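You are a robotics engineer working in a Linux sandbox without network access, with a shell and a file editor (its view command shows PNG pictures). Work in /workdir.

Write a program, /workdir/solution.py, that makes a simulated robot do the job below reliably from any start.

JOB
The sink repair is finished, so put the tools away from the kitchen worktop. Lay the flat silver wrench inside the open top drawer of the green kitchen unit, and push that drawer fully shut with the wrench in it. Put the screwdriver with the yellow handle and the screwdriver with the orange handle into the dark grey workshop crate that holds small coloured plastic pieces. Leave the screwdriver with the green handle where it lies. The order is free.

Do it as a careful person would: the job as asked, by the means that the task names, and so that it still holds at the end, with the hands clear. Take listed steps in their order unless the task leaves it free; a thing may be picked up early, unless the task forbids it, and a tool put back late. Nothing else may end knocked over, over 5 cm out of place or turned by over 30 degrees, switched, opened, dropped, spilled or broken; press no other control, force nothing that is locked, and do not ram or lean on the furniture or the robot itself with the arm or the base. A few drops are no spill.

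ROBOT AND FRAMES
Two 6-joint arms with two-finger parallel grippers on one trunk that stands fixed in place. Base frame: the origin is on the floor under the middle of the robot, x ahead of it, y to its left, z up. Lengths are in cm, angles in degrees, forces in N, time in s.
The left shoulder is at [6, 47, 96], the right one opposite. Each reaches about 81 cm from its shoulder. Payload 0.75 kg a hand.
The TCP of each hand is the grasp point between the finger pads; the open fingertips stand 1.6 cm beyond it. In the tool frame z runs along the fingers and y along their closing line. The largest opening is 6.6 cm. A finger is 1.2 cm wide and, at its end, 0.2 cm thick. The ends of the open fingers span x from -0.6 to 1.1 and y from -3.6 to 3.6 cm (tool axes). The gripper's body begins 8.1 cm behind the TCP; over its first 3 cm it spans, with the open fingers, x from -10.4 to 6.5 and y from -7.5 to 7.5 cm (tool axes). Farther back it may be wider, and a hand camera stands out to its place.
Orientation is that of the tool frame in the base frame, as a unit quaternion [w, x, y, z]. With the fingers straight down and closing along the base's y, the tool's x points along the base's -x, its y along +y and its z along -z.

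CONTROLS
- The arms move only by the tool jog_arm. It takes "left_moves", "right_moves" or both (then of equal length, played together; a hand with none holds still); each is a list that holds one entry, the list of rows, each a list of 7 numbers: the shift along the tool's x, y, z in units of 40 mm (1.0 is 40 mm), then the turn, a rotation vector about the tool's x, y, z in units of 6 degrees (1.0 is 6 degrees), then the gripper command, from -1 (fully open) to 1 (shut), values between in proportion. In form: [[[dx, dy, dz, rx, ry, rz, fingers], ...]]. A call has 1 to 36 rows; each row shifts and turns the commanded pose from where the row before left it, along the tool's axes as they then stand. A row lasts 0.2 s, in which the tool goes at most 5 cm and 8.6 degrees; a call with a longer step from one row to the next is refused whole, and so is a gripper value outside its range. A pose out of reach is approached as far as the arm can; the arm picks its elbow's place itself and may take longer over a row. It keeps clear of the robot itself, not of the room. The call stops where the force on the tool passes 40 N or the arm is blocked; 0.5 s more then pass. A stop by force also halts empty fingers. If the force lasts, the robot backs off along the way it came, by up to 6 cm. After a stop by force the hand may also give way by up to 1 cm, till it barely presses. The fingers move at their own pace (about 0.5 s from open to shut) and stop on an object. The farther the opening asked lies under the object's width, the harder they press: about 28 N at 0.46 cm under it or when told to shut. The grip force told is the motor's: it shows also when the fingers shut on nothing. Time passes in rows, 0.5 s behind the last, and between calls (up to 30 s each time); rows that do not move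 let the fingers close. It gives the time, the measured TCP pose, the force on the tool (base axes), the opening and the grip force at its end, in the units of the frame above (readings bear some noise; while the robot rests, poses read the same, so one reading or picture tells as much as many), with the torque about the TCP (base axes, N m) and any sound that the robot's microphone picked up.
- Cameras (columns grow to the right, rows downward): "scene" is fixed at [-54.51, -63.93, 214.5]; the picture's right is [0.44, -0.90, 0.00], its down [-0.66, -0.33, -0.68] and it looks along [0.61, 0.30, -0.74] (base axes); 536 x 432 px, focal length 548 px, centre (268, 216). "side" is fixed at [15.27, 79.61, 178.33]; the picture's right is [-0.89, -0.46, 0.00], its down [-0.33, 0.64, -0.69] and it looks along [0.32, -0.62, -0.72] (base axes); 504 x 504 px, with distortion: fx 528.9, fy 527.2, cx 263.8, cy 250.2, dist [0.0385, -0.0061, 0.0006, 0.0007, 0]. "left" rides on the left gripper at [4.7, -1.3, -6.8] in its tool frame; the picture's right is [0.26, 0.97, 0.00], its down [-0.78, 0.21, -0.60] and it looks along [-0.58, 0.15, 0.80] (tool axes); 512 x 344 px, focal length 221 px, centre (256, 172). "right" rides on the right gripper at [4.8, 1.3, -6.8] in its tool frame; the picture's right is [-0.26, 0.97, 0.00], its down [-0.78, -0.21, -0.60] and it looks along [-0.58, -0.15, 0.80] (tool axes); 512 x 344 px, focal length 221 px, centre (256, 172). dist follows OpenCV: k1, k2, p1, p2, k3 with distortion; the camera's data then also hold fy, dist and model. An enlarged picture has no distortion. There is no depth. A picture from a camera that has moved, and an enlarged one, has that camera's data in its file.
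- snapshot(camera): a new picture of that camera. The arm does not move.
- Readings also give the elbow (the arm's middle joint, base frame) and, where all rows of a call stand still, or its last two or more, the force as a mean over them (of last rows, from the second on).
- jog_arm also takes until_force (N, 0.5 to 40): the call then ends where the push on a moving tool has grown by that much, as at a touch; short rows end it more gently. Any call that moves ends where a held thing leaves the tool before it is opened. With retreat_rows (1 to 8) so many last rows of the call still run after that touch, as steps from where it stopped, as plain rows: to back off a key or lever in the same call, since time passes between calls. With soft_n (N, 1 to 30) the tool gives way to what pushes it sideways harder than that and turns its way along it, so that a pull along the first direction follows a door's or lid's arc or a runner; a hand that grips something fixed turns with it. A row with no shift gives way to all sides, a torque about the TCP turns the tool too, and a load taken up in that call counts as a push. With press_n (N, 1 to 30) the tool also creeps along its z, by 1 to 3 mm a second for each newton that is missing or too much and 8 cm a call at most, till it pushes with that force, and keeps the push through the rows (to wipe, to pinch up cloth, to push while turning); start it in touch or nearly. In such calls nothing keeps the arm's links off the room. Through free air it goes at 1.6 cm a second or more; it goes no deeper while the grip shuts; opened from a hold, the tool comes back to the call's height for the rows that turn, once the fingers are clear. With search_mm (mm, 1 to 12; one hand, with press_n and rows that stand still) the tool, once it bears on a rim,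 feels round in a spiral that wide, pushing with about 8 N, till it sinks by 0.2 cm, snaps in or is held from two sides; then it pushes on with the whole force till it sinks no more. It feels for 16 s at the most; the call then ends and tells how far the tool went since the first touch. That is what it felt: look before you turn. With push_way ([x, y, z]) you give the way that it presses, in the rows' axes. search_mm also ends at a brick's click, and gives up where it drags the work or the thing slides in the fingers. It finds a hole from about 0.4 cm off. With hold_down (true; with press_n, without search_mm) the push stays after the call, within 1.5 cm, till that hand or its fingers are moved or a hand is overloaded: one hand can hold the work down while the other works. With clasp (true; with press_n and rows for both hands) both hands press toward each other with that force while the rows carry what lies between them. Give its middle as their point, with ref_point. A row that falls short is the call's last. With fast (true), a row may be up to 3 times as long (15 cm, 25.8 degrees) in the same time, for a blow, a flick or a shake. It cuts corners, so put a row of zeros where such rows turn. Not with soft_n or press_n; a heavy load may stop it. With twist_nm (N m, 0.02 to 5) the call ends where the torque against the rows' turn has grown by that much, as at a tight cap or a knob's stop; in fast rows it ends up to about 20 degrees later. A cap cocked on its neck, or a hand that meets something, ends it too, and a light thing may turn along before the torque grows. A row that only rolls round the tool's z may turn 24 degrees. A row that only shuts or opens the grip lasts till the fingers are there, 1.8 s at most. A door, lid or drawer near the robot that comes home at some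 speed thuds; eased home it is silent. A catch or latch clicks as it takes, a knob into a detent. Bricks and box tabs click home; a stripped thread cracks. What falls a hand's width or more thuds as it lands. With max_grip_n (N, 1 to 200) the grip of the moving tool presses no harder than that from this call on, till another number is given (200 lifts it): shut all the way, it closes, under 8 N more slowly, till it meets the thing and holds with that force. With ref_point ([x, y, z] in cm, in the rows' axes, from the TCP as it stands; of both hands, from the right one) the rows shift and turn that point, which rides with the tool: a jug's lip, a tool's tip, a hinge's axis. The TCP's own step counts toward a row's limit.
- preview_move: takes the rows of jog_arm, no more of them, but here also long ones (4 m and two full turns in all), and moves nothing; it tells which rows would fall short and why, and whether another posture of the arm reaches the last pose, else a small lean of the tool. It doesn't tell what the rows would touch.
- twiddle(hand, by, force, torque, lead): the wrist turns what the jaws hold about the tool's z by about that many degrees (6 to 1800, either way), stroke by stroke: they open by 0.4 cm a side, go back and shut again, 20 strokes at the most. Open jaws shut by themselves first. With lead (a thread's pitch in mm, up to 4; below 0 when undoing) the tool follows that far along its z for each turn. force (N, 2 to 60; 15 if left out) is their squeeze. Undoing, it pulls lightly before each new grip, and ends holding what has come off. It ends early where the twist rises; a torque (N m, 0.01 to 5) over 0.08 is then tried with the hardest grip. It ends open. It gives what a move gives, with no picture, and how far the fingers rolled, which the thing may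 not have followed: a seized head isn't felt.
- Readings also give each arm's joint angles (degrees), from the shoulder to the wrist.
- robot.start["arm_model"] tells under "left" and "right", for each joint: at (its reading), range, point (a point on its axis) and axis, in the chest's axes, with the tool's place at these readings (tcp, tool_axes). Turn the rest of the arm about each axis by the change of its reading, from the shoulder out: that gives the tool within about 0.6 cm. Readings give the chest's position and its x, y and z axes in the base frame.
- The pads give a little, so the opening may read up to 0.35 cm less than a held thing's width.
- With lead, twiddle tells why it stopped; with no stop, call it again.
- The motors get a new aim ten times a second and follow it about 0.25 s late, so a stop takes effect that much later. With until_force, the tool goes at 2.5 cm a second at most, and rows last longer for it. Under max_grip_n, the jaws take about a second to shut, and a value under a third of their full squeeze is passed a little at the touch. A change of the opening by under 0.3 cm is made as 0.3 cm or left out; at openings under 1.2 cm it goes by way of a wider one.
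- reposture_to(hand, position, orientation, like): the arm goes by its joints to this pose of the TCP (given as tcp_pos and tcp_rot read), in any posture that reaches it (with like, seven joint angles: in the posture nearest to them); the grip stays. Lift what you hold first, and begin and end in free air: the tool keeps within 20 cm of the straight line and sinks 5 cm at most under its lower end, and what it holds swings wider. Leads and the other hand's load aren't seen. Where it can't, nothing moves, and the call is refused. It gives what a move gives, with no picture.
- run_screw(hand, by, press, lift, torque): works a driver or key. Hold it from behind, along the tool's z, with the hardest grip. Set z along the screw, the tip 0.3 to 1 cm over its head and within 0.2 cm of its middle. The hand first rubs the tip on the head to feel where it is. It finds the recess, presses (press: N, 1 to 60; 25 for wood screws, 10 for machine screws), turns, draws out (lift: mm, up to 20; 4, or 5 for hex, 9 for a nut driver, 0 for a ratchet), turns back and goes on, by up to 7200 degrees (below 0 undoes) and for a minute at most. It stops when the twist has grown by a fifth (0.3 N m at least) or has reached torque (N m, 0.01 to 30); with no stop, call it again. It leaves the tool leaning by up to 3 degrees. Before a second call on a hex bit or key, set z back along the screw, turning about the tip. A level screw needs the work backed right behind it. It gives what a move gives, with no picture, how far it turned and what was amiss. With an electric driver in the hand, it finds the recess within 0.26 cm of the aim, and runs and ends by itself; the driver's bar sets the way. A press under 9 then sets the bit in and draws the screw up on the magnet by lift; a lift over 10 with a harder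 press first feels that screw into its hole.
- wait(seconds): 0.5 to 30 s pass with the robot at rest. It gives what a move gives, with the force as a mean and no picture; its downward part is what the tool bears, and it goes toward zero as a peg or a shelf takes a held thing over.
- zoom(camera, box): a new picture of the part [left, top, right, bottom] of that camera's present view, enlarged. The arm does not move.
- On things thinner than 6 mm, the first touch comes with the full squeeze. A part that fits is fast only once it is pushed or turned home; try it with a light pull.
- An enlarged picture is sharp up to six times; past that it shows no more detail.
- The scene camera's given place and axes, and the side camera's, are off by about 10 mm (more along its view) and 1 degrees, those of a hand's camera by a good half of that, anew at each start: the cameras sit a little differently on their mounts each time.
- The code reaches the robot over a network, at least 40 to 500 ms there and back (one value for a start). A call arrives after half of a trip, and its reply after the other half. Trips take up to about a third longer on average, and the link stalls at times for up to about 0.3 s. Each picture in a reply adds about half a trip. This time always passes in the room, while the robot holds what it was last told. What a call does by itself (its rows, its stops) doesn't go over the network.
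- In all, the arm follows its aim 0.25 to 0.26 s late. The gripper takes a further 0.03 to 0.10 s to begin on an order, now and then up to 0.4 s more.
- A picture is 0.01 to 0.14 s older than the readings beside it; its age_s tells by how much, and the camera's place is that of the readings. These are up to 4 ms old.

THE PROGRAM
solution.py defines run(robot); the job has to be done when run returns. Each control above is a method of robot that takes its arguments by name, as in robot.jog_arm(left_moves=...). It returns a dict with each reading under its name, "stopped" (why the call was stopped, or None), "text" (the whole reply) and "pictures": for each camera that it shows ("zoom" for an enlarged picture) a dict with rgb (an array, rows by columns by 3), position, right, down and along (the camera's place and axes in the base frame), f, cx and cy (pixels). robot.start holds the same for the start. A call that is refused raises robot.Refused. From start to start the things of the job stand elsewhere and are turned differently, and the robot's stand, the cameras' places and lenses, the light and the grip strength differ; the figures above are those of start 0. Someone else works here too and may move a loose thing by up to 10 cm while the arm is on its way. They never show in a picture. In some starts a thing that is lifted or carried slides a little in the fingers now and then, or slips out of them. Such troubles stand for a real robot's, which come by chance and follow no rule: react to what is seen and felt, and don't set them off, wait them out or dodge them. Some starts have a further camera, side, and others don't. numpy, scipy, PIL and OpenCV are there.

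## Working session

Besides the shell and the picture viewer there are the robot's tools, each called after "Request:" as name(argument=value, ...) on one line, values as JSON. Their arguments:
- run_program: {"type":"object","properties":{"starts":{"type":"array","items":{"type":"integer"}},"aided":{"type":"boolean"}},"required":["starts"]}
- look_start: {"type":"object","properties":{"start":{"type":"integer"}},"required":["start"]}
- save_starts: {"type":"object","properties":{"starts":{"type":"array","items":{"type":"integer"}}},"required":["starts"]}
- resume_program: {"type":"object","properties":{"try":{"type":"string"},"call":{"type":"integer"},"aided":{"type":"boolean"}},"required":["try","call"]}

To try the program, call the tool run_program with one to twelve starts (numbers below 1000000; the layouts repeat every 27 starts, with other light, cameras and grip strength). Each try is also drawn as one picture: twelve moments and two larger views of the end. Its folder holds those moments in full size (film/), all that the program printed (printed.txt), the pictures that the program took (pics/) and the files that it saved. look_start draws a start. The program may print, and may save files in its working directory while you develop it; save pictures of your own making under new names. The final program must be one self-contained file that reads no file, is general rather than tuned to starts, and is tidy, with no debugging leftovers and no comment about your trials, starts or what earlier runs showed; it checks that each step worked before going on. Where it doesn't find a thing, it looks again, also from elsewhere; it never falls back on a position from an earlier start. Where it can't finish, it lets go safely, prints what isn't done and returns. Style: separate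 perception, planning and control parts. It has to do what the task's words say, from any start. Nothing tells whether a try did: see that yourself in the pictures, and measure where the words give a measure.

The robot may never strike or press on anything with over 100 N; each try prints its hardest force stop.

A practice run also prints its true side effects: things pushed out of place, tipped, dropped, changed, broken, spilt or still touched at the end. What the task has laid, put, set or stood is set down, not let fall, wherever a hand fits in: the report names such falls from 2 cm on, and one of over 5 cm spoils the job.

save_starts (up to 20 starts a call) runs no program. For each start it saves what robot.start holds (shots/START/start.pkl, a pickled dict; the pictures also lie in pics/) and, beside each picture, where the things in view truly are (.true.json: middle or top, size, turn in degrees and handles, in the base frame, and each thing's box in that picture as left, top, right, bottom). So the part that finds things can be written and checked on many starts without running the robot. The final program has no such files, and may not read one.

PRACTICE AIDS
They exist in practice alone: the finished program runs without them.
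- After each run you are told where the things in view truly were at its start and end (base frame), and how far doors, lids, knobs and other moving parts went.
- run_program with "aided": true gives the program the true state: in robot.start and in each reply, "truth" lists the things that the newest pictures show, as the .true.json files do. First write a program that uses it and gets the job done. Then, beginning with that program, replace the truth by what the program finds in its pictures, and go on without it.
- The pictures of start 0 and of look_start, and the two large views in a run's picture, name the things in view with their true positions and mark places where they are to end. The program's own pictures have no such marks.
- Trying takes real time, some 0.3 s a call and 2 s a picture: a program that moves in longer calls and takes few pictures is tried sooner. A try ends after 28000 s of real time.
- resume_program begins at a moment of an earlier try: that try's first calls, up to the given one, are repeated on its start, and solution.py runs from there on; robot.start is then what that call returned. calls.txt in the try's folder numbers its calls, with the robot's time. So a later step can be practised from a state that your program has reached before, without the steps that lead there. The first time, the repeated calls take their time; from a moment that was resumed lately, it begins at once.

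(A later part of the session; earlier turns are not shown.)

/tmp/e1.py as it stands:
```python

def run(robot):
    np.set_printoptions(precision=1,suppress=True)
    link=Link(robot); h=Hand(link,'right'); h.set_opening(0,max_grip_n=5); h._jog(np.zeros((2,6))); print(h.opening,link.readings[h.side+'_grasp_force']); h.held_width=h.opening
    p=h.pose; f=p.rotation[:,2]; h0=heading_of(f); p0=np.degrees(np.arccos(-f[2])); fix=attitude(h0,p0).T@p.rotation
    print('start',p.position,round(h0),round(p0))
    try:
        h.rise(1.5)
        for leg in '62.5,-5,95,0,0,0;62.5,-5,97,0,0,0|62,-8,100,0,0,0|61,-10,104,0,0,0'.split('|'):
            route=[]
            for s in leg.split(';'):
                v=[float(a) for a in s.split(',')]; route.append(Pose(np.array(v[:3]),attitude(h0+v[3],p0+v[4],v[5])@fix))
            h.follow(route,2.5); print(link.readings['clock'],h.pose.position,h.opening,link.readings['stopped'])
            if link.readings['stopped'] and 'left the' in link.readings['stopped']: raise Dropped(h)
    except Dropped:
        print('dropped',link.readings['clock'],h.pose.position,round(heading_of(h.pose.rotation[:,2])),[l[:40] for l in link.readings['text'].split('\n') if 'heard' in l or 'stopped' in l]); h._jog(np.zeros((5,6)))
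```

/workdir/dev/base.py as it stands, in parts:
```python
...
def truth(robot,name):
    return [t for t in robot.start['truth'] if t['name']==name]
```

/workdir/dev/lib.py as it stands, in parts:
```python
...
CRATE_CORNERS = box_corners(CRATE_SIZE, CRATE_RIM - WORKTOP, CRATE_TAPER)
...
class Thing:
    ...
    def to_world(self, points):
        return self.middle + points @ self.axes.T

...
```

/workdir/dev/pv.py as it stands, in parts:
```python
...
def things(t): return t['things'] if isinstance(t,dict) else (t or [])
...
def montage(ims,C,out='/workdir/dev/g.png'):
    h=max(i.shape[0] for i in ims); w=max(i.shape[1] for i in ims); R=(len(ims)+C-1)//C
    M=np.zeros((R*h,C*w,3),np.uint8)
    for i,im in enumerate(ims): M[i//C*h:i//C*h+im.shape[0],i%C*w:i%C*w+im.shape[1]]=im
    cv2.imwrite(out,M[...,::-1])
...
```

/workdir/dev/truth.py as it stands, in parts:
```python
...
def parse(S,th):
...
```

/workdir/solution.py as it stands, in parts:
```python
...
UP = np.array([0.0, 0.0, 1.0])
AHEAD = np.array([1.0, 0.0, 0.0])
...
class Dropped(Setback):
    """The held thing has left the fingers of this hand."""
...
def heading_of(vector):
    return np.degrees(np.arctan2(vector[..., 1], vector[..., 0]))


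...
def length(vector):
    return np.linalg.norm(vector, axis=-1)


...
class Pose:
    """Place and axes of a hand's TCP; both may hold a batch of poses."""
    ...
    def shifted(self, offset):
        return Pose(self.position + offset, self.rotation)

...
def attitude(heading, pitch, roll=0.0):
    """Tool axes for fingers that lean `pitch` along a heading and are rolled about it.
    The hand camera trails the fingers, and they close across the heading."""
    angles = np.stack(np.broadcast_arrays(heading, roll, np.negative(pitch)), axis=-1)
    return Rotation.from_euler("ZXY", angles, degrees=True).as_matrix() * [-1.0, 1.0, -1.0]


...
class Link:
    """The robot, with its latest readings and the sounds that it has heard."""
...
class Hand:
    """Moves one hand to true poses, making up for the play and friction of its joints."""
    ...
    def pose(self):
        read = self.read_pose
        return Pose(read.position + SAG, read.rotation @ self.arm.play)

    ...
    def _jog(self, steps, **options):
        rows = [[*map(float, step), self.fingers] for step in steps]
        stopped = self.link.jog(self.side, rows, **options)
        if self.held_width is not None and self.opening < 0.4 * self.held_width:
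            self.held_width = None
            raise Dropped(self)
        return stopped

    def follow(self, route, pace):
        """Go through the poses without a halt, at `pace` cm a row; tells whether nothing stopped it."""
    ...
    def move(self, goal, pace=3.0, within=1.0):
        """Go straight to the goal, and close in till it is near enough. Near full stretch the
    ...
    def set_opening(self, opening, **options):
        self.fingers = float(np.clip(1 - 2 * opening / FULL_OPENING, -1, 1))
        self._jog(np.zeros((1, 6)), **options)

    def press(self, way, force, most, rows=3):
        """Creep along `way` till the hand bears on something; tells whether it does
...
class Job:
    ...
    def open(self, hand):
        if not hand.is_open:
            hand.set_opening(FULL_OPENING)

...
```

```bash
cd /workdir && cat dev/src/10_views.py dev/src/12_finders.py
```

```text
# ======================================================================================
# Perception: cameras
# ======================================================================================

@dataclass
class View:
    """A picture and the camera that took it; `hidden` marks the pixels that fingers cover."""
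    rgb: np.ndarray
    position: np.ndarray
    axes: np.ndarray    # columns: right, down, along
    focal: float
    centre: np.ndarray
    hidden: np.ndarray

    @classmethod
    def of(cls, picture):
        axes = np.column_stack([picture[name] for name in ("right", "down", "along")])
        return cls(picture["rgb"], np.array(picture["position"], float),
                   Rotation.from_matrix(axes).as_matrix(), picture["f"],
                   np.array([picture["cx"], picture["cy"]]) - 0.5,
                   np.zeros(picture["rgb"].shape[:2], bool))

    def pixels(self, points):
        local = (points - self.position) @ self.axes
        return self.centre + self.focal * local[..., :2] / np.maximum(local[..., 2:], 0.01)

    def rays(self, pixels):
        flat = (pixels - self.centre) / self.focal
        return unit(np.concatenate([flat, np.ones_like(flat[..., :1])], axis=-1) @ self.axes.T)

    def sample(self, image, points):
        """The image's values where these points show, and whether they do show."""
        column, row = np.moveaxis(self.pixels(points), -1, 0)
        shown = ndimage.map_coordinates(~self.hidden, [row, column], order=0)
        layers = [ndimage.map_coordinates(layer, [row, column], order=1)
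                  for layer in np.moveaxis(np.atleast_3d(image), -1, 0)]
        return np.stack(layers, axis=-1).reshape(row.shape + image.shape[2:]), shown

    def without(self, crate, margin):
        """This view with the crate, and a margin round it, hidden too."""
        if crate is None:
            return self
        corners = crate.to_world(box_corners(CRATE_SIZE + 2 * margin, CRATE_RIM - WORKTOP + margin))
        points = np.linspace(corners[:, None], corners, 8).reshape(-1, 3)
        points = points[(points - self.position) @ self.axes[:, 2] > 3]
        hidden = np.uint8(self.hidden)
        if len(points):
            cv2.fillConvexPoly(hidden, cv2.convexHull(np.int32(self.pixels(points))), 1)
        return replace(self, hidden=hidden > 0)


def straight_edges(view):
    """For each straight edge in the picture: the normal of its plane through the camera,
    the ray to its middle and its length in pixels."""
    grey = np.uint8(255 * (cv2.cvtColor(view.rgb, cv2.COLOR_RGB2GRAY) / 255) ** 0.7)
    found = cv2.createLineSegmentDetector(cv2.LSD_REFINE_STD, 0.8, 0.6, 1.2).detect(grey)[0]
    ends = np.zeros((0, 2, 2)) if found is None else found.reshape(-1, 2, 2)
    keep = length(ends[:, 1] - ends[:, 0]) > 12
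    for share in (0.25, 0.5, 0.75):
        column, row = (share * ends[:, 0] + (1 - share) * ends[:, 1]).T
        keep &= ndimage.map_coordinates(~view.hidden, [row, column], order=0)
    first, last = view.rays(ends[keep, 0]), view.rays(ends[keep, 1])
    return unit(np.cross(first, last)), unit(first + last), length(ends[keep, 1] - ends[keep, 0])


def levelling_turn(view, doubt):
    """The turn of the camera, of about `doubt` degrees, that lines the picture's straight
    edges up with the axes of the kitchen."""
    normals, middles, lengths = straight_edges(view)
    doubt = np.radians(doubt)
    leverage = np.sqrt(np.clip(1 - middles ** 2, 0.03, 1))
    noise, weight = np.radians(0.25) + 0.35 / lengths, np.minimum(lengths, 80)

    def merit(turns, tolerance):
        turned = normals @ np.swapaxes(Rotation.from_rotvec(turns).as_matrix(), -1, -2)
        misfit = np.abs(turned / leverage).min(-1)
        return (np.exp(-0.5 * (misfit / tolerance) ** 2) @ weight
                - 12 * np.sum(turns ** 2, axis=-1) / doubt ** 2)

    def refine(turn):
        for step in range(12):
            turned = Rotation.from_rotvec(turn).apply(normals)
            axis = np.eye(3)[np.abs(turned / leverage).argmin(-1)] / leverage
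            misfit, slope = np.sum(turned * axis, axis=-1), np.cross(turned, axis)
            tolerance = np.hypot(noise, doubt / 4 * 0.6 ** step)
            trust = np.exp(-0.5 * (misfit / tolerance / 1.5) ** 2) / tolerance ** 2
            turn = turn - np.linalg.solve((slope.T * trust) @ slope + np.eye(3) / doubt ** 2,
                                          slope.T @ (trust * misfit) + turn / doubt ** 2)
        return turn

    trials = np.stack(combinations(*[np.arange(-5, 6) * doubt / 2] * 3), axis=-1)
    order = np.argsort(-merit(trials, np.hypot(noise, doubt / 4)))
    turns = np.array([refine(turn) for turn in trials[order[:6]]])
    return Rotation.from_rotvec(turns[np.argmax(merit(turns, noise))]).as_matrix()


def finger_mask(brightness):
    """The dark patches that reach into a hand camera's picture from its sides and bottom."""
    dark = cv2.GaussianBlur(brightness, (0, 0), 1.0) < 0.45 * np.percentile(brightness, 85)
    labels, _ = ndimage.label(cv2.morphologyEx(np.uint8(dark), cv2.MORPH_OPEN, np.ones((3, 3))))
    rooted = np.concatenate([labels[-1], labels[:, 0], labels[:, -1]])
    return np.isin(labels, rooted[rooted > 0])


class HandCamera:
    """Makes true views of a hand's pictures. What stays dark in all the pictures of the
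    open hand is its fingers, and their tips tell how the camera sits on its mount."""

    TIPS = np.array([[0.3, -3.3, FINGERTIP], [0.3, 3.3, FINGERTIP]])

    def __init__(self, picture):
        self.brightest = picture["rgb"].max(-1)
        self.offset = np.zeros(3)   # of the camera from its given place, in tool axes
        self.plays = []             # the turns found so far, as rotation vectors

    def _calibrate(self, view, hand, fingers):
        pixels = np.argwhere(fingers)[:, ::-1]
        normal, target = 0.01 * np.eye(3), np.zeros(3)
        for tip in self.TIPS:
            expected, root = view.pixels(hand.carry(np.array([tip, tip + [0.0, 0.1 * tip[1], -1.0]])))
            near = pixels[length(pixels - expected) < 55]
            if not len(near):
                return
            ray = view.rays(near[np.argmax(near @ (expected - root))]) @ hand.rotation
            across = np.eye(3) - np.outer(ray, ray)
            normal += across
            target += across @ (tip - (view.position - hand.position) @ hand.rotation)
        offset = np.linalg.solve(normal, target)
        if length(offset) < 2.2:
            self.offset = offset

    def view(self, picture, hand, crate):
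        """The open hand's view, and the turn from the tool's axes as read (`hand`) to the true
        ones. The crate, which is not square to the kitchen, has no say in that."""
        view = View.of(picture)
        self.brightest = np.maximum(self.brightest, view.rgb.max(-1))
        fingers = finger_mask(self.brightest)
        self._calibrate(view, hand, fingers)
        mount = (view.position - hand.position) @ hand.rotation + self.offset
        play = Rotation.from_rotvec(np.median(self.plays or [np.zeros(3)], axis=0)).as_matrix()
        view = replace(view, axes=hand.rotation @ play @ hand.rotation.T @ view.axes,
                       hidden=ndimage.binary_dilation(fingers, iterations=4))
        turn = levelling_turn(view.without(crate, 2.5), 2.0 if self.plays else 3.0)
        tool = turn @ hand.rotation @ play
        self.plays.append(Rotation.from_matrix(hand.rotation.T @ tool).as_rotvec())
        return (replace(view, position=hand.position + SAG + tool @ mount, axes=turn @ view.axes),
                hand.rotation.T @ tool)


# ======================================================================================
# Perception: things
# ======================================================================================

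def ramp(value, low, high):
    """0 at `low`, rising to 1 at `high`."""
    return np.clip((value - low) / (high - low), 0.0, 1.0)


def balanced(view):
    """The picture from 0 to 1, without the colour cast of its pale surfaces."""
    rgb = view.rgb.astype(np.float32) / 255
    most, least = rgb.max(-1), rgb.min(-1)
    pale = (most > 0.4) & (most < 0.98) & (least > 0.68 * most)
    cast = np.median(rgb[pale] / most[pale, None], axis=0) if pale.sum() > 500 else np.ones(3)
    return np.float32(rgb / cast * cast.min())


def darkness(view):
    """A measure in which a surface stands out from another by the same step in any light."""
    return -np.log(view.rgb.mean(-1, dtype=np.float32) + 12)


PAINTS = {  # least and greatest hue, least saturation
    "orange": (8, 36, 0.42), "yellow": (39, 72, 0.42), "green": (78, 175, 0.15), "any": (-9, 369, 0.42)}


def paint(view, colour):
    """For each pixel, how surely it shows this colour."""
    hue, saturation, value = np.moveaxis(cv2.cvtColor(balanced(view), cv2.COLOR_RGB2HSV), -1, 0)
    low, high, weakest = PAINTS[colour]
    return (ramp(hue, low - 3, low + 3) * ramp(hue, high + 3, high - 3)
            * ramp(saturation, weakest - 0.12, weakest + 0.12) * ramp(value, 0.06, 0.12))


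def shown_mean(tests, doubt=0.1):
    """Weighted mean of the tests (weight, values, shown) that show in the picture,
    drawn toward zero where few of them do."""
    total = sum(weight * np.sum(values * shown, axis=-1) for weight, values, shown in tests)
    return total / sum(weight * np.sum(doubt + (1 - doubt) * shown, axis=-1) for weight, _, shown in tests)


def contrast(view, image, points, outward, gaps=(0.12, 0.35)):
    """How much the image falls off across an outline, and where that shows."""
    pixel = length(points - view.position)[..., None] / view.focal
    steps = np.concatenate([outward * np.maximum(gap, 5 * gap * pixel) for gap in gaps], axis=-2)
    points = np.concatenate([points] * len(gaps), axis=-2)
    (inner, shown), (outer, also) = view.sample(image, points - steps), view.sample(image, points + steps)
    return inner - outer, shown & also


def best_fit(score, zone, rise, steps, period, least, promise=None):
    """The place (`rise` over the zone) and heading with the highest score(middles, headings),
    or None if that is under `least`; less is asked of a thing whose heading was known. The search
    starts from a grid with the given shift and turn steps, or from its most promising places."""
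    step, turn_step = steps
    x, y = combinations(*map(np.arange, zone.low, zone.high, [step] * 2))
    places = np.stack([x, y, np.full(len(x), zone.height + rise)], axis=-1)
    places = places[zone.holds(places)]
    if not len(places):
        return None
    if promise is not None:
        places = places[np.argsort(-promise(places))[:600]]
    headings = (np.arange(0, period, turn_step) if zone.heading is None
                else zone.heading + turn_step * np.arange(-2, 3))
    scores = np.array([score(places, np.full(len(places), heading)) for heading in headings])
    fits = []
    for _ in range(6):
        turn, place = np.unravel_index(np.argmax(scores), scores.shape)
        fits.append([*places[place], headings[turn]])
        alike = np.abs(wrap(headings - headings[turn], period)) < 3 * turn_step
        scores[np.ix_(alike, length(places - places[place]) < 4 * step)] = -np.inf
    fits = np.array(fits)
    along, across, turn = combinations(*[[0, -1, 1]] * 3)
    for size in 0.8 ** np.arange(16):
        axis = heading_vector(fits[:, None, 3])
        shifts = size * step * (2 * along[:, None] * axis + across[:, None] * np.cross(UP, axis))
        middles, turned = fits[:, None, :3] + shifts, fits[:, None, 3] + size * turn_step * turn
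        scores = score(middles.reshape(-1, 3), turned.ravel()).reshape(turned.shape)
        scores[~zone.holds(middles)] = -np.inf
        best = np.arange(len(fits)), scores.argmax(-1)
        fits, scores = np.column_stack([middles[best], turned[best]]), scores[best]
    *middle, heading = fits[np.argmax(scores)]
    LOG.best = scores.max()  #DEV
    if scores.max() < (least if zone.heading is None else 0.45):
        return None
    return Thing(np.array(middle), wrap(heading, period), scores.max())


class Rods:
    """Level rods, at a batch of places and headings, as a view would show them.
    Stations count along a rod from its middle, and sides across it."""

    def __init__(self, view, middles, headings):
        self.view, self.middles = view, middles[:, None]
        self.axis = heading_vector(headings)[:, None]
        self.across = unit(np.cross(self.axis, self.middles - view.position))

    def points(self, stations, sides):
        stations, sides = combinations(stations, sides)
        return self.middles + stations[:, None] * self.axis + sides[:, None] * self.across

    def sample(self, image, stations, side=0.0):
        return self.view.sample(image, self.points(stations, [side]))

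    def flank(self, image, stations, side):
        return contrast(self.view, image, self.points(stations, [side]), np.sign(side) * self.across)

    def end(self, image, station, sides, radius):
        sight = unit(self.points([station], [0.0]) - self.view.position)
        outward = np.sign(station) * np.cross(sight, self.across)
        bulge = 0.9 * radius * np.abs(np.sum(sight * self.axis, axis=-1, keepdims=True))
        return contrast(self.view, image, self.points([station], sides) + bulge * outward, outward)


def find_screwdriver(view, zone, colour):
    """Fit the outline of a handle of this colour, its yellow collar and its steel shaft."""
    handle, collar, dark = paint(view, colour), paint(view, "yellow"), darkness(view)
    either = np.maximum(handle, collar)
    half = HANDLE_LENGTH / 2
    neck = -half - COLLAR_LENGTH
    steel = np.linspace(neck - 2, neck - SHAFT_LENGTH + 1, 4)

    def score(middles, headings):
        rods = Rods(view, middles, headings)
        own, own_shown = rods.sample(handle, np.linspace(-2, half - 1, 5))
        (left, _), (core, shown), (right, _) = (rods.sample(dark, steel, side) for side in (-0.8, 0, 0.8))
        tests = [(2.0, 2 * own - 1, own_shown),
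                 (2.0, ramp(np.minimum(np.abs(core - left), np.abs(core - right)), 0.03, 0.2), shown),
                 (2.0, *rods.end(handle, half, [-0.3, 0.3], HANDLE_RADIUS)),
                 (1.5, *rods.end(collar, neck, [-0.3, 0.3], COLLAR_RADIUS))]
        for side in (-1, 1):
            tests += [(1.0, *rods.flank(either, np.linspace(0.3 - half, half - 0.3, 8), side * HANDLE_RADIUS)),
                      (1.0, *rods.flank(collar, [neck + 0.3, neck + 1.3], side * COLLAR_RADIUS))]
        return shown_mean(tests, zone.doubt)

    def promise(middles):
        return np.prod(view.sample(handle, middles), axis=0) * ramp(middles[:, 0] - zone.low[0], -30, 4)

    return best_fit(score, zone, HANDLE_RADIUS, (0.8, 8.0), 360, 0.57, promise)


def find_wrench(view, zone):
    """Fit a grey bar with a head at each end that is darker than the ground on both its sides."""
    dark, grey = darkness(view), 1 - paint(view, "any")
    half = WRENCH_LENGTH / 2
    shank = np.linspace(2.5 - half, half - 2.5, 9)
    heads = np.array([-1, 1]) * (half - WRENCH_HEAD / 2)

    def ridge(rods, stations, sides=(-0.5, 0, 0.5)):
        (left, shown), (right, also) = (rods.sample(dark, stations, sign * (sides[-1] + 1.1)) for sign in (-1, 1))
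        core = np.mean([rods.sample(dark, stations, side)[0] for side in sides], axis=0)
        step = core - np.maximum(left, right) - 0.5 * np.abs(left - right)
        return ramp(step, 0.0, 0.2) * ramp(step, 1.3, 0.9) * rods.sample(grey, stations)[0], shown & also

    def score(middles, headings):
        rods = Rods(view, middles, headings)
        beyond, beyond_shown = ridge(rods, [-half - 2.5, -half - 1, half + 1, half + 2.5])
        outline = []
        for side in (-1, 1):
            outline += [(0.5, *rods.flank(dark, shank, side * WRENCH_WIDTH / 2)),
                        (0.7, *rods.flank(dark, heads, side * WRENCH_HEAD / 2)),
                        (0.7, *rods.end(dark, side * half, [-0.7, 0.7], WRENCH_THICKNESS / 2))]
        tests = [(weight, np.tanh(step / 0.3), shown) for weight, step, shown in outline]
        tests += [(3.0, *ridge(rods, shank)), (4.0, *ridge(rods, heads, (-0.85, 0.85)))]
        return shown_mean(tests, zone.doubt) - 0.25 * np.mean(beyond * beyond_shown, axis=-1)

    def promise(middles):
        return np.max([np.prod(ridge(Rods(view, middles, np.full(len(middles), heading)), [-1.5, 0, 1.5]),
                               axis=0).sum(-1) for heading in np.arange(0.0, 180, 22.5)], axis=0)

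    return best_fit(score, zone, WRENCH_THICKNESS / 2, (0.7, 5.0), 180, 0.64, promise)


def silhouette_contrast(view, image, corners, gaps):
    """For a batch of boxes, how the image falls off round each one's outline, and where that shows.
    A wall that faces the camera adds its foot to the outline, and any other its top."""
    top, foot = corners[:, :4], corners[:, 4:]
    next_top, next_foot = np.roll(top, -1, axis=1), np.roll(foot, -1, axis=1)
    facing = np.sum(np.cross(foot - top, next_top - top) * (view.position - top), axis=-1, keepdims=True) > 0
    first, last = np.where(facing, foot, top), np.where(facing, next_foot, next_top)
    stroke = np.repeat(np.arange(8), [8] * 4 + [3] * 4)
    share = np.concatenate([np.linspace(0.08, 0.92, 8)] * 4 + [[0.2, 0.5, 0.8]] * 4)[:, None]
    first, last = np.hstack([first, last])[:, stroke], np.hstack([last, np.roll(first, -1, axis=1)])[:, stroke]
    points = first + share * (last - first)
    outward = unit(np.cross(points - view.position, last - first + 1e-6))
    step, shown = contrast(view, image, points, outward, gaps)
    return step, shown & np.tile(length(last - first) > 1, len(gaps))


def find_crate(view, zone):
    """Fit the outline and the light rim of a dark, bluish grey box with coloured pieces in it."""
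    dark = darkness(view)
    red, _, blue = np.moveaxis(np.log(view.rgb + np.float32(12)), -1, 0)
    plastic = dark + 4 * cv2.GaussianBlur(np.clip(blue - red, -0.3, 0.3), (0, 0), 1.0)
    glint = ramp(cv2.morphologyEx(dark, cv2.MORPH_BLACKHAT, np.ones((5, 5))), 0.02, 0.14)
    glint = cv2.GaussianBlur(glint, (0, 0), 0.7) - cv2.GaussianBlur(glint, (0, 0), 4.0)
    coloured = cv2.GaussianBlur(paint(view, "any"), (0, 0), 3.0)
    floor = box_points(*np.outer(CRATE_SIZE, np.linspace(-0.35, 0.35, 5)), [PIECE_HEIGHT])
    top = box_corners(CRATE_SIZE - 0.5, CRATE_RIM - WORKTOP)[:4]
    rim = np.linspace(top, np.roll(top, 1, axis=0), 12)[1:-1].reshape(-1, 3)

    def score(middles, headings):
        step, shown = silhouette_contrast(view, plastic, placed(CRATE_CORNERS, middles, headings), (0.2, 0.6, 1.4))
        outline = shown_mean([(1.0, np.tanh(step / 0.5), shown)], doubt=0.25)
        light, pieces = (shown_mean([(1.0, *view.sample(image, placed(points, middles, headings)))])
                         for image, points in ((glint, rim), (coloured, floor)))
        return (outline + 0.8 * light) * ramp(pieces, -0.02, 0.04)

    return best_fit(score, zone, 0.0, (2.0, 6.0), 180, 0.62)


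def find_drawer(view, zone):
    """Fit the green top of a drawer's front and the colourless box behind it."""
    green = cv2.GaussianBlur(paint(view, "green"), (0, 0), 0.7)
    plain = 1 - np.maximum(green, paint(view, "any"))
    pale = plain * ramp(view.rgb.min(-1) / np.percentile(view.rgb.min(-1), 90), 0.25, 0.45)
    half, aside = DRAWER_WIDTH / 2, np.array([0.0, 1.0, 0.0])
    stations = np.linspace(-0.9, 0.9, 12) * half
    floor = box_points([10.0, 13.0], 0.7 * stations, [DRAWER_FLOOR - DRAWER_TOP])
    ends = box_points([PANEL / 2], [-half, half], [0.0])
    sides = box_points(np.arange(6.0, 24, 3), [2 - half, half - 2], [-2.0])

    def score(middles, _):
        def outline(image, points, outward, gaps):
            return shown_mean([(1.0, *contrast(view, image, middles[:, None] + points, outward, gaps))], doubt=0.5)

        return shown_mean([(1.0, *view.sample(pale, middles[:, None] + floor))]) * (
            outline(green, box_points([PANEL], stations, [0.0]), AHEAD, (0.2, 0.6, 1.2))
            * (1 + 0.4 * outline(green, ends, np.sign(ends) * aside, (0.7, 1.5, 3.0))
               + 0.6 * outline(plain, sides, np.sign(sides) * aside, (0.7, 1.5, 3.0))))

    front = best_fit(score, replace(zone, heading=0.0), 0.0, (1.2, 1.0), 360, 0.45)
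    return front and Drawer(*front.middle[:2])


def find_edge(view, near, reach):
    """The x of the worktop's front edge, and how clearly it shows: the worktop's top is paler
    than its front, and that than the unit."""
    dark = darkness(view)
    x, y = np.meshgrid(np.arange(near - reach, near + reach, 0.1), np.arange(-100.0, 100), indexing="ij")
    tests = []
    for below, full in ((0.0, 0.2), (SLAB, 0.5)):
        points = np.stack([x, y, WORKTOP - below * (x > view.position[0])], axis=-1)
        step, shown = contrast(view, dark, points, AHEAD, gaps=(0.2, 0.5))
        tests.append((1.0, np.tanh(step / full), shown))
    scores = shown_mean(tests, doubt=0.03)
    return x[np.argmax(scores), 0], scores.max()


class Clutter:
    """How surely each place on the crate's floor is taken; 0.5 where no view shows it."""

    CELL = 0.25

    def __init__(self, *sightings):
        """Each sighting is a view and the crate as it shows there; the later ones prevail."""
        along, across = np.meshgrid(*[np.arange(-size / 2, size / 2, self.CELL) for size in CRATE_SIZE], indexing="ij")
        self.map = np.full(along.shape, 0.5)
        for view, crate in sightings:
            points = crate.to_world(np.stack([along, across, np.full(along.shape, 1.5)], axis=-1))
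            sight = view.position - points
            at_rim = crate.to_own(points + sight * (CRATE_RIM - points[..., 2:]) / sight[..., 2:])
            dark, shown = view.sample(darkness(view), points)
            odd = np.abs(dark - ndimage.median_filter(dark, 25))
            taken = np.maximum(view.sample(paint(view, "any"), points)[0], ramp(odd, 0.08, 0.2))
            shown &= (np.abs(at_rim[..., :2]) < CRATE_SIZE / 2 - 1).all(-1)
            self.map[shown] = ramp(ndimage.gaussian_filter(taken, 2), 0.15, 0.5)[shown]

    def at(self, own_points):
        cells = (own_points[..., :2] + CRATE_SIZE / 2) / self.CELL
        return ndimage.map_coordinates(self.map, np.moveaxis(cells, -1, 0), order=0, cval=1.0)
```

```bash
cd /workdir && ls runs | tail -30; cat dev/lg.py dev/pv.py dev/exp.py dev/mk.py dev/t_plan.py; ls runs/010_start48; ls shots | head -50
```

```text
003_start0
004_start13
005_start21
006_start1
006_start28
007_start0
008_start1
008_start2
008_start21
008_start23
008_start4
008_start7
009_start27
009_start31
010_start29
010_start30
010_start41
010_start43
010_start48
010_start49
011_start49
012_start41
013_start30
014_start30
015_start30
016_start30
017_start41
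# python3 dev/lg.py RUN START [before] : non-jog lines, plus jog lines before setbacks and with sounds
import sys,glob,re
d=glob.glob(f'/workdir/runs/{int(sys.argv[1]):03d}_start{sys.argv[2]}')[0]; B=int(sys.argv[3]) if len(sys.argv)>3 else 4
L=open(d+'/log.txt').read().splitlines(); keep=set()
for i,l in enumerate(L):
    if not l.startswith(('    jog','  view')): keep.add(i)
    if 'SETBACK' in l or 'thud' in l or 'stopped' in l: keep|=set(range(max(i-B,0),i+1))
for i in sorted(keep):
    l=L[i].replace('Thing(middle=array(','').replace('heading=','h').replace('score=','s').replace('np.float64','').replace(' screwdriver','')
    l=re.sub(r'(\d+\.\d\d)\d+',r'\1',l); l=re.sub(r'\s+',' ',l); print(i,l[:170])
# python3 dev/pv.py RUN idx... : montage of logged pictures with truth drawn through the estimated view
import sys,glob,pickle,numpy as np,cv2
sys.path.insert(0,'/workdir/dev'); import lib as S
def load(run):
    run,_,st=str(run).partition('/'); d=glob.glob(f'/workdir/runs/{int(run):03d}_start{st or "*"}')[0]
    return pickle.load(open(d+'/pics.pkl','rb'))
def things(t): return t['things'] if isinstance(t,dict) else (t or [])
def view(P,V,i):
    tag,pics,truth,rd=P[i]; cam=list(pics)[0]; v=S.View.of(pics[cam])
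    if i in V:
        pos,ax,h=V[i]; v=S.replace(v,position=pos,axes=ax,hidden=np.unpackbits(h)[:v.hidden.size].reshape(v.hidden.shape).astype(bool))
    return v
def draw(v,truth,im=None):
    im=v.rgb.copy() if im is None else im
    def line(a,b,c):
        p=np.linspace(a,b,20); p=p[(p-v.position)@v.axes[:,2]>1]
        if len(p)>1: cv2.polylines(im,[np.int32(np.clip(v.pixels(p),-9999,9999))],False,c,1)
    for t in things(truth):
        if 'centre' not in t: continue
        c=np.array(t['centre'])
        if t['name']=='screwdriver': a=S.heading_vector(0. if abs(t['yaw']-82)<1 else t['yaw']-90.); line(c,c+9*a,(0,0,255)); line(c-9*a,c,(0,255,255))
        if 'wrench' in t['name']: a=S.heading_vector(t['yaw']-90.); line(c-10.5*a,c+10.5*a,(255,0,255))
        if 'crate' in t['name']:
            T=S.Thing(c,t['yaw']); q=T.to_world(np.array([[20,15,6],[-20,15,6],[-20,-15,6],[20,-15,6.]]))
            for k in range(4): line(q[k],q[k-1],(0,255,0))
    return im
def montage(ims,C,out='/workdir/dev/g.png'):
    h=max(i.shape[0] for i in ims); w=max(i.shape[1] for i in ims); R=(len(ims)+C-1)//C
    M=np.zeros((R*h,C*w,3),np.uint8)
    for i,im in enumerate(ims): M[i//C*h:i//C*h+im.shape[0],i%C*w:i%C*w+im.shape[1]]=im
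    cv2.imwrite(out,M[...,::-1])
if __name__=='__main__':
    ims=[]
    for a in sys.argv[1:]:
        run,idx=a.split(':'); P,V=load(run)
        for i in map(int,idx.split(',')):
            v=view(P,V,i); im=draw(v,P[i][2]); e=v.hidden^cv2.erode(np.uint8(v.hidden),np.ones((3,3))).astype(bool); im[e]=(255,0,0)
            cv2.putText(im,f'{run}:{i} {P[i][0]}',(3,14),0,0.45,(0,255,255),1); ims.append(im)
    montage(ims,min(3,len(ims)))
# python3 dev/exp.py FILE : solution.py = dev build + the run() in FILE (for resumed experiments)
import sys
lib=open('/workdir/dev/lib.py').read()
open('/workdir/solution.py','w').write(lib[:lib.index('def run(robot):')]+open(sys.argv[1]).read())
# python3 dev/mk.py SIDE "x,y,z,heading,pitch,roll;..." [pace]: resumed carry through these poses
import sys,subprocess
open('/tmp/e1.py','w').write(f'''
def run(robot):
    np.set_printoptions(precision=1,suppress=True)
    link=Link(robot); h=Hand(link,{sys.argv[1]!r}); h.set_opening({sys.argv[4]},max_grip_n={sys.argv[5]}); h._jog(np.zeros((2,6))); print(h.opening,link.readings[h.side+'_grasp_force']); h.held_width=h.opening
    p=h.pose; f=p.rotation[:,2]; h0=heading_of(f); p0=np.degrees(np.arccos(-f[2])); fix=attitude(h0,p0).T@p.rotation
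    print('start',p.position,round(h0),round(p0))
    try:
        h.rise(1.5)
        for leg in {sys.argv[2]!r}.split('|'):
            route=[]
            for s in leg.split(';'):
                v=[float(a) for a in s.split(',')]; route.append(Pose(np.array(v[:3]),attitude(h0+v[3],p0+v[4],v[5])@fix))
            h.follow(route,{sys.argv[3] if len(sys.argv)>3 else 2.5}); print(link.readings['clock'],h.pose.position,h.opening,link.readings['stopped'])
            if link.readings['stopped'] and 'left the' in link.readings['stopped']: raise Dropped(h)
    except Dropped:
        print('dropped',link.readings['clock'],h.pose.position,round(heading_of(h.pose.rotation[:,2])),[l[:40] for l in link.readings['text'].split('\\n') if 'heard' in l or 'stopped' in l]); h._jog(np.zeros((5,6)))
''')
subprocess.run(['python3','dev/exp.py','/tmp/e1.py'])
import sys,time,pickle,numpy as np
sys.path.insert(0,'/workdir/dev'); import truth, lib as S
np.set_printoptions(precision=0,suppress=True)
def desc(g):
    return 'None' if g is None else 'c%.1f p%d k%d r%d'%(g.cost,g.pitch,g.skew,np.degrees(np.arcsin(g.pose.rotation[2,1])))
def route(arm,room,tool,g,goal):
    t0=time.time(); st=g.pose.shifted(tool.lift*S.UP); r=S.plan_route(arm,room,st,goal,np.vstack([S.gripper_points(2.),tool.outline(g)]),True); T['route'].append(time.time()-t0)
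    w=S.sample_way(st,*r); return 'v%d h%d'%(len(r)-1,S.length(np.diff(w.position,axis=0))@room.hazard(w.position[1:]))
T={'route':[],'crate':[],'relay':[]}; sd=S.SCREWDRIVERS[0]
for n in map(int,sys.argv[1:]) if len(sys.argv)>1 else range(27):
    st=pickle.load(open(f'shots/{n}/start.pkl','rb')); o=truth.parse(S,truth.things(n)); o['crate'].middle[2]=91
    L,R=[S.ArmModel(st['arm_model'][k],np.array(st['chest position'])) for k in('left','right')]
    room=S.Room(o['edge']+.7,o['crate'],o['drawer']); out='%2d'%n
    try:
        g=S.plan_wrench_grasp(R,room,o['wrench']); top,rest=S.plan_drawer_placement(R,room,g); out+=' W '+desc(g)+' '+route(R,room,S.WRENCH,g,top)
    except S.Setback as e: out+=' W '+str(e)
    room.drawer=None
    for c in('orange','yellow'):
        try:
            th=o[c]; g=S.plan_screwdriver_grasp(L,room,th); out+=' | '+desc(g)
            if (g is None or g.cost>4.5) and th.middle[1]<8:
                gr=S.plan_screwdriver_grasp(R,room,th); t0=time.time(); p=S.plan_relay(R,L,room,gr); T['relay'].append(time.time()-t0)
                th=S.Thing(p.carry(gr.middle[None])[0],S.heading_of(p.rotation@gr.axis)); g=S.plan_screwdriver_grasp(L,room,th)
                out+=' R%.0f i%.1f y%.0f h%.0f r%.0f %s>'%(gr.cost,th.middle[0]-room.edge,th.middle[1],th.heading,np.degrees(np.arcsin(p.rotation[2,1])),route(R,room,sd,gr,p.shifted(2.5*S.UP)))+desc(g)
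            t0=time.time(); e,r=S.plan_crate_placement(L,room,g,S.Clutter()); T['crate'].append(time.time()-t0); out+=' C%.0f '%(float(S.LOG.lines[-1].split()[2])-14)+route(L,room,sd,g,e)
        except S.Setback as e: out+=' !'+str(e)
    print(out)
print({k:(round(np.mean(v),1),round(max(v),1)) for k,v in T.items() if v})
calls.txt
film
film.png
log.txt
pics
pics.pkl
printed.txt
solution.py
0
1
10
11
12
13
14
15
16
17
18
19
2
20
21
22
23
24
25
26
27
28
29
3
30
31
32
33
34
35
36
37
38
39
4
5
6
7
8
9
```

```bash
cd /workdir && ls runs/017_start41 runs/017_start41/film runs/017_start41/pics | head -50; cat runs/017_start41/printed.txt; tail -12 runs/017_start41/calls.txt | cut -c1-220; cat dev/truth.py; cat dev/rect.py
```

```text
runs/017_start41:
calls.txt
film
film.png
printed.txt
solution.py

runs/017_start41/film:
00_0s.png
01_21s.png
02_39s.png
03_60s.png
04_78s.png
05_99s.png
06_111s.png
07_131s.png
08_155s.png
09_183s.png
10_219s.png
11_248s.png
2.24 4.2
start [56.4 -5.7 92.3] 2 42
dropped 245.5 [61.3 -4.8 95.7] 4 ['stopped in row 4 (right hand): the held ']
118 226.9 s jog_arm
119 228.4 s jog_arm
120 229.9 s jog_arm
121 231.4 s jog_arm
122 233.0 s jog_arm
123 234.5 s jog_arm
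124 239.0 s jog_arm
125 240.3 s jog_arm
126 241.9 s jog_arm
127 243.2 s jog_arm
128 245.5 s jog_arm
129 247.4 s jog_arm
import json,glob,pickle,numpy as np
def things(n):
    th={}
    for f in glob.glob(f'/workdir/shots/{n}/pics/*.true.json'):
        for t in json.load(open(f))['things']:
            th[(t['name'],tuple(t.get('centre',t.get('top'))))]=t
    return list(th.values())
def parse(S,th):
    o={}
    sd=sorted([t for t in th if t['name']=='screwdriver'],key=lambda t:t['centre'][1])
    for k,t in zip(('yellow','orange'),sd):
        h=0.; o[k]=S.Thing(np.array(t['centre'])+4.5*S.heading_vector(h),h)
    for t in th:
        if 'wrench' in t['name']: o['wrench']=S.Thing(np.array(t['centre']),S.wrap(t['yaw']+90.,180))
        if 'crate' in t['name']: o['crate']=S.Thing(np.array(t['centre']),S.wrap(t['yaw'],180))
        if t['name']=='top kitchen unit drawer':
            o['drawer']=S.Drawer(t['handles'][0][0]+3.6,t['centre'][1]); o['edge']=t['handles'][0][0]+t['now']-0.7
    o['pieces']=np.array([t['centre'] for t in th if t['name']=='failed print'])
    return o
import sys,numpy as np,cv2
sys.path.insert(0,'/workdir/dev'); import lib as S, pv
def rect(v,th,L=14,W=4,k=25):
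    a,b=np.meshgrid(np.arange(-L,L,1/k),np.arange(-W,W,1/k))
    im,sh=v.sample(v.rgb.astype(np.float32),th.to_world(np.stack([a,b,0*a],-1))); im=np.uint8(im*np.where(sh,1,.5)[...,None]).copy()
    for x in range(-L+1,L): cv2.line(im,(int((x+L)*k),0),(int((x+L)*k),14 if x%5==0 else 6),(255,0,0),1)
    return im
if __name__=='__main__':
    ims=[]
    for run,i,c in(('9/27',6,(66,-30.6)),('9/27',9,(66,-30.6)),('9/31',7,(61.7,-53.7)),('9/27',5,(66,-30.6))):
        P,V=pv.load(run); v=pv.view(P,V,i)
        t=S.find_wrench(v,S.Zone.around(np.array(c),5,91.)); print(P[i][0],t); ims.append(rect(v,t))
    pv.montage(ims,2)ls: cannot access 'runs/017_start41/pics': No such file or directory
```

View /workdir/start0/pics/000_scene.png

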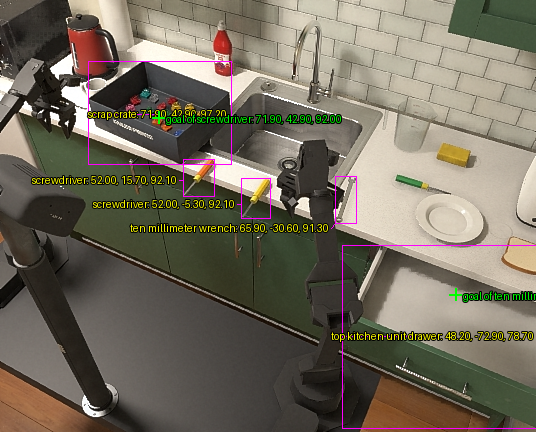

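```bash
cd /workdir && cat > dev/map.py <<'EOF'
import sys,pickle,numpy as np,cv2
sys.path.insert(0,'/workdir/dev'); import truth, lib as S, pv
ims=[];k=1.55
for n in range(27):
    th=truth.things(n); o=truth.parse(S,th); im=np.full((int(62*k)+0,int(190*k),3),255,np.uint8)
    def px(p): p=np.atleast_2d(p); return np.int32(np.stack([(100-p[:,1])*k,(102-p[:,0])*k],-1))
    e=o['edge']+.7; y0=o['orange'].middle[1]-15.7
    cv2.polylines(im,[px([[e,100],[e,-90]])],False,(0,0,0))
    cv2.polylines(im,[px([[e+9,y0-27],[e+9,y0+25],[e+45,y0+25],[e+45,y0-27]])],True,(0,0,255))
    c=o['crate']; cv2.polylines(im,[px(c.to_world(S.CRATE_CORNERS[:4]))],True,(60,60,60),2)
    for nm,col in(('orange',(255,100,0)),('yellow',(200,180,0))):
        cv2.polylines(im,[px(o[nm].to_world(np.array([[4.5,0,0],[-13.5,0,0]])))],False,col,2)
    cv2.polylines(im,[px(o['wrench'].to_world(np.array([[10.5,0,0],[-10.5,0,0]])))],False,(200,0,200),2)
    cv2.circle(im,tuple(map(int,px([e+16.5,y0-62])[0])),int(10*k),(150,150,150))
    for y in(47,-47): cv2.circle(im,tuple(map(int,px([6,y])[0])),int(68*k),(0,200,0))
    cv2.putText(im,f'{n} e{e:.0f} dy{y0:.0f}',(2,12),0,.4,(255,0,0)); im[-1]=0; im[:,-1]=0; ims.append(im)
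pv.montage(ims,4)
EOF
rm -f dev/g.png; python3 dev/map.py
```

```text
(no output)
```

View /workdir/dev/g.png

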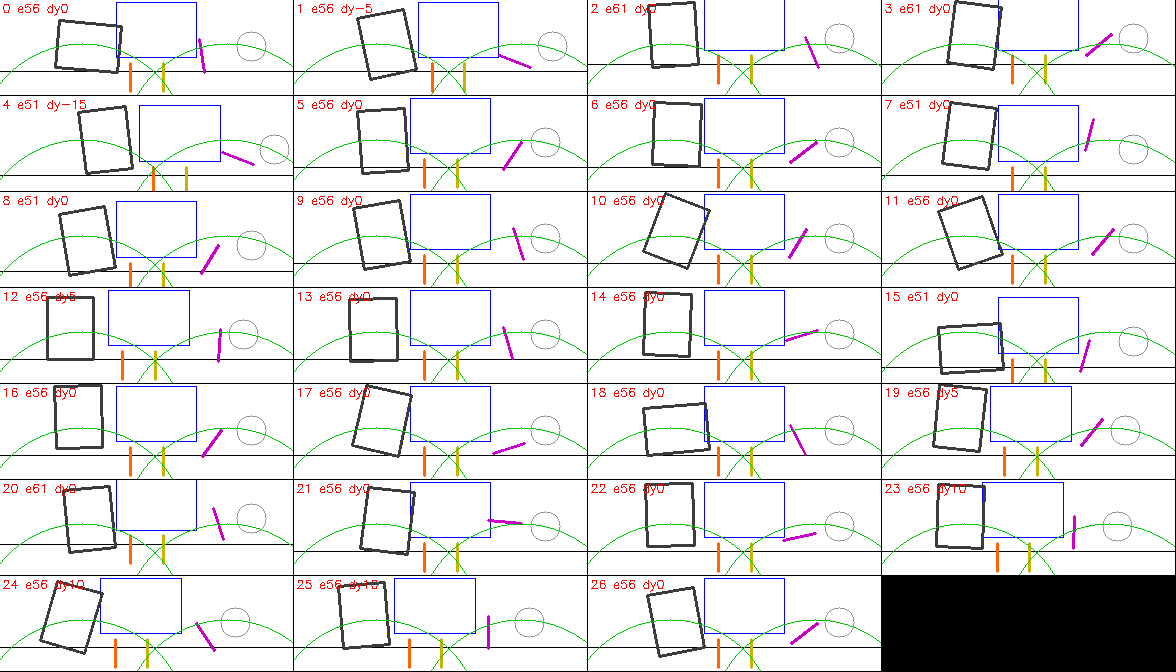

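```bash
cd /workdir && cat > dev/mk2.py <<'EOF'
# python3 dev/mk2.py SIDE shift grip pace "dx,dy,dz,dHeading,dPitch;...|..." : resumed carry, offsets from the grip pose
import sys,subprocess
open('/tmp/e1.py','w').write(f'''
def run(robot):
    np.set_printoptions(precision=1,suppress=True)
    link=Link(robot); h=Hand(link,{sys.argv[1]!r})
    def tr(snap=False):
        r=robot.snapshot(camera='scene') if snap else link.readings
        t=r.get('truth') or []; t=t['things'] if isinstance(t,dict) else t
        t=[x for x in t if x['name']=='screwdriver']
        if not t: return None
        x=min(t,key=lambda x:length(np.array(x['centre'])-h.pose.position)); return np.array(x['centre']),x['yaw'],np.array(x['centre'])-h.pose.position
    if {sys.argv[2]}:
        p=h.pose; h.move(p.shifted(.7*UP+{sys.argv[2]}*AHEAD),pace=.5,within=.25); h.press(-UP,3,1.5)
    h.set_opening(0.,max_grip_n={sys.argv[3]}); h._jog(np.zeros((2,6))); h.held_width=h.opening
    p=h.pose; f=p.rotation[:,2]; h0=heading_of(f); p0=np.degrees(np.arccos(-f[2])); fix=attitude(h0,p0).T@p.rotation
    print('start',link.readings['clock'],p.position,round(h0),round(p0),h.opening,tr(True))
    try:
        for leg in {sys.argv[5]!r}.split('|'):
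            route=[]
            for s in leg.split(';'):
                v=[float(a) for a in s.split(',')]; route.append(Pose(p.position+v[:3],attitude(h0+v[3],p0+v[4])@fix))
            h.follow(route,{sys.argv[4]}); print(link.readings['clock'],h.pose.position,h.opening,link.readings['stopped'],tr())
            if link.readings['stopped'] and 'left the' in link.readings['stopped']: raise Dropped(h)
    except Dropped:
        print('dropped',link.readings['clock'],h.pose.position,h.opening,tr(),[l[:60] for l in link.readings['text'].split('\\n') if 'heard' in l or 'stopped' in l]); h._jog(np.zeros((5,6)))
    print('end',tr(True))
''')
subprocess.run(['python3','dev/exp.py','/tmp/e1.py'])
EOF
sed -n '/start/,$p' runs/014_start30/printed.txt runs/015_start30/printed.txt runs/016_start30/printed.txt runs/013_start30/printed.txt | cut -c1-200; grep -h "for leg in" runs/01[2-7]_*/solution.py
python3 dev/mk2.py left 0 200 2.0 "0,0,1.2,0,0|5,0,1.2,0,6|5,0,14,0,6;5,12,16,0,6"
```

```text
start [61.6 16.6 92.1] 3 42
140.2 [66.8 16.4 96.7] 1.92 stopped in row 3 (left hand): the held thing left the tool; the commanded pose is now the measured one
dropped 140.2 [66.8 16.4 96.7] 2 ['heard: thud, thud', 'stopped in row 3 (left hand): the held t']
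134.7 [61.6 16.6 92.1] 2.15 32.4
139.0 [61.8 16.6 93.3] 2.15 33.1
140.7 [66.7 16.2 97.1] 2.15 32.8
141.8 [67.  16.6 95.1] 2.15 33.1
142.7 [67.  16.8 95.8] 2.11 32.8
143.7 [67.  16.7 97.5] 2.11 32.4
144.8 [66.9 16.5 98. ] 2.11 32.8
146.2 [67.  16.5 99.2] 2.11 32.7
147.2 [66.8 16.5 99.2] 2.11 32.9
148.6 [ 66.5  16.5 100. ] 2.11 32.5
2.18 6.9
start [61.5 16.4 92.1] 3 41
141.5 [67.  16.4 96.6] 2.18 None
144.0 [ 68.   20.1 107.2] 2.18 stopped in row 10 (left hand): the force on the tool passed its limit at 40 N (the readings are from after the stop); the commanded pose is now the measured one
start [61.6 16.6 92.1] 3 42
dropped 140.4 [66.7 16.4 96.5] 1 ['heard: thud, thud', 'stopped in row 3 (left hand): the held t']
    return Pose(np.vstack([leg.position for leg in legs]), np.vstack([leg.rotation for leg in legs]))
        for leg in '62.5,-5,95,0,0,0;62.5,-5,97,0,0,0|62,-8,100,0,0,0|61,-10,104,0,0,0'.split('|'):
    return Pose(np.vstack([leg.position for leg in legs]), np.vstack([leg.rotation for leg in legs]))
        for leg in '67,16.5,94.2,0,0,0|67,16.5,101,-5,3,0;66.5,17,110,-10,10,0;72,33,110,-10,5,0'.split('|'):
    return Pose(np.vstack([leg.position for leg in legs]), np.vstack([leg.rotation for leg in legs]))
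        for leg in '67,16.5,94.2,0,0,0|67,16.5,101,-5,3,0;66.5,17,110,-10,10,0;72,33,110,-10,5,0'.split('|'):
    return Pose(np.vstack([leg.position for leg in legs]), np.vstack([leg.rotation for leg in legs]))
    return Pose(np.vstack([leg.position for leg in legs]), np.vstack([leg.rotation for leg in legs]))
        for leg in '67,16.5,94.2,0,0,0|67,16.5,101,-5,3,0;66.5,17,110,-10,10,0;72,33,110,-10,5,0'.split('|'):
    return Pose(np.vstack([leg.position for leg in legs]), np.vstack([leg.rotation for leg in legs]))
        for leg in '62.5,-5,95,0,0,0;62.5,-5,97,0,0,0|62,-8,100,0,0,0|61,-10,104,0,0,0'.split('|'):
```

Request:
resume_program(try="runs/010_start30", call=85, aided=true)

```text
start 30: the program ran to its end; ended at 140 s after 7 calls; force stops 1, the hardest at 40 N; side effects: driver is still touched; picture: runs/018_start30/film.png
truly, at the start (base frame, cm): ten millimeter wrench middle [73.0, -39.7, 91.3], turned 40.0 degrees; top kitchen unit drawer inside top [59.8, -72.9, 76.8], turned -90.0 degrees; top kitchen unit drawer middle [53.2, -72.9, 78.7], slid to 32.0 (shut 0.0, open 47.5); screwdriver middle [57.0, -5.3, 92.1], turned 82.0 degrees; scrap crate middle [79.2, 40.3, 97.2], turned -8.0 degrees; screwdriver middle [57.0, 15.7, 92.1], turned 82.0 degrees; failed print middle [65.9, 48.6, 92.7], turned 75.0 degrees; failed print middle [65.6, 53.4, 92.7], turned -12.0 degrees; failed print middle [65.9, 41.9, 92.8], turned 152.0 degrees; failed print middle [63.9, 32.9, 92.9], turned 72.0 degrees
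truly, at the end (base frame, cm): top kitchen unit drawer middle [85.2, -72.9, 78.7], slid to 0.0 (shut 0.0, open 47.5); screwdriver middle [57.0, -5.3, 92.1], turned 82.0 degrees; scrap crate middle [79.2, 40.3, 97.2], turned -8.0 degrees; screwdriver middle [62.4, 17.9, 103.9], turned 18.0 degrees; failed print middle [73.6, 30.7, 92.9], turned 38.0 degrees; failed print middle [63.9, 32.9, 92.9], turned 72.0 degrees; failed print middle [68.7, 33.3, 92.9], turned -49.0 degrees; failed print middle [78.6, 32.1, 92.9], turned 150.0 degrees; failed print middle [82.3, 28.6, 92.9], turned 88.0 degrees; failed print middle [72.9, 36.5, 92.9], turned 115.0 degrees; failed print middle [83.9, 33.7, 92.9], turned 105.0 degrees; failed print middle [80.2, 37.0, 92.9], turned -178.0 degrees; failed print middle [65.9, 41.9, 92.8], turned 152.0 degrees; failed print middle [89.4, 30.9, 92.9], turned 178.0 degrees; failed print middle [76.0, 43.0, 92.8], turned -20.0 degrees; failed print middle [80.7, 41.8, 92.8], turned 8.0 degrees
truly, parts that move: top kitchen unit drawer slides from 0 (shut) to 475 (open) mm: 320 at the start, 0 to 320 on the way, 0 at the end
start 134.7 [61.6 16.6 92.1] 3 42 2.15 (array([57. , 15.8, 92.1]), 157.0, array([-4.6, -0.8, -0. ]))
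135.7 [61.5 16.6 92.1] 2.15 None (array([56.9, 15.8, 92.2]), 151.0, array([-4.6, -0.8,  0.1]))
136.9 [66.2 16.7 93.4] 2.15 None (array([61.7, 15.9, 93. ]), 2.0, array([-4.5, -0.8, -0.4]))
139.5 [ 66.9  18.6 104.3] 2.15 stopped in row 10 (left hand): the force on the tool passed its limit at 40 N (the readings are from after the stop); the commanded pose is now the measured one (array([ 62.4,  18. , 104. ]), 17.0, array([-4.5, -0.6, -0.3]))
end (array([ 62.4,  17.9, 103.9]), 18.0, array([-4.5, -0.7, -0.4]))
```

```bash
cd /workdir && python3 dev/mk2.py right 0 200 2.5 "0,0,1.5,0,0|0,0,1.5,0,0|6,0.7,2.7,0,0;6,0.7,4.7,0,0|5.6,-2,7.7,0,0|4.6,-4,11.7,0,0"
```

```text
(no output)
```

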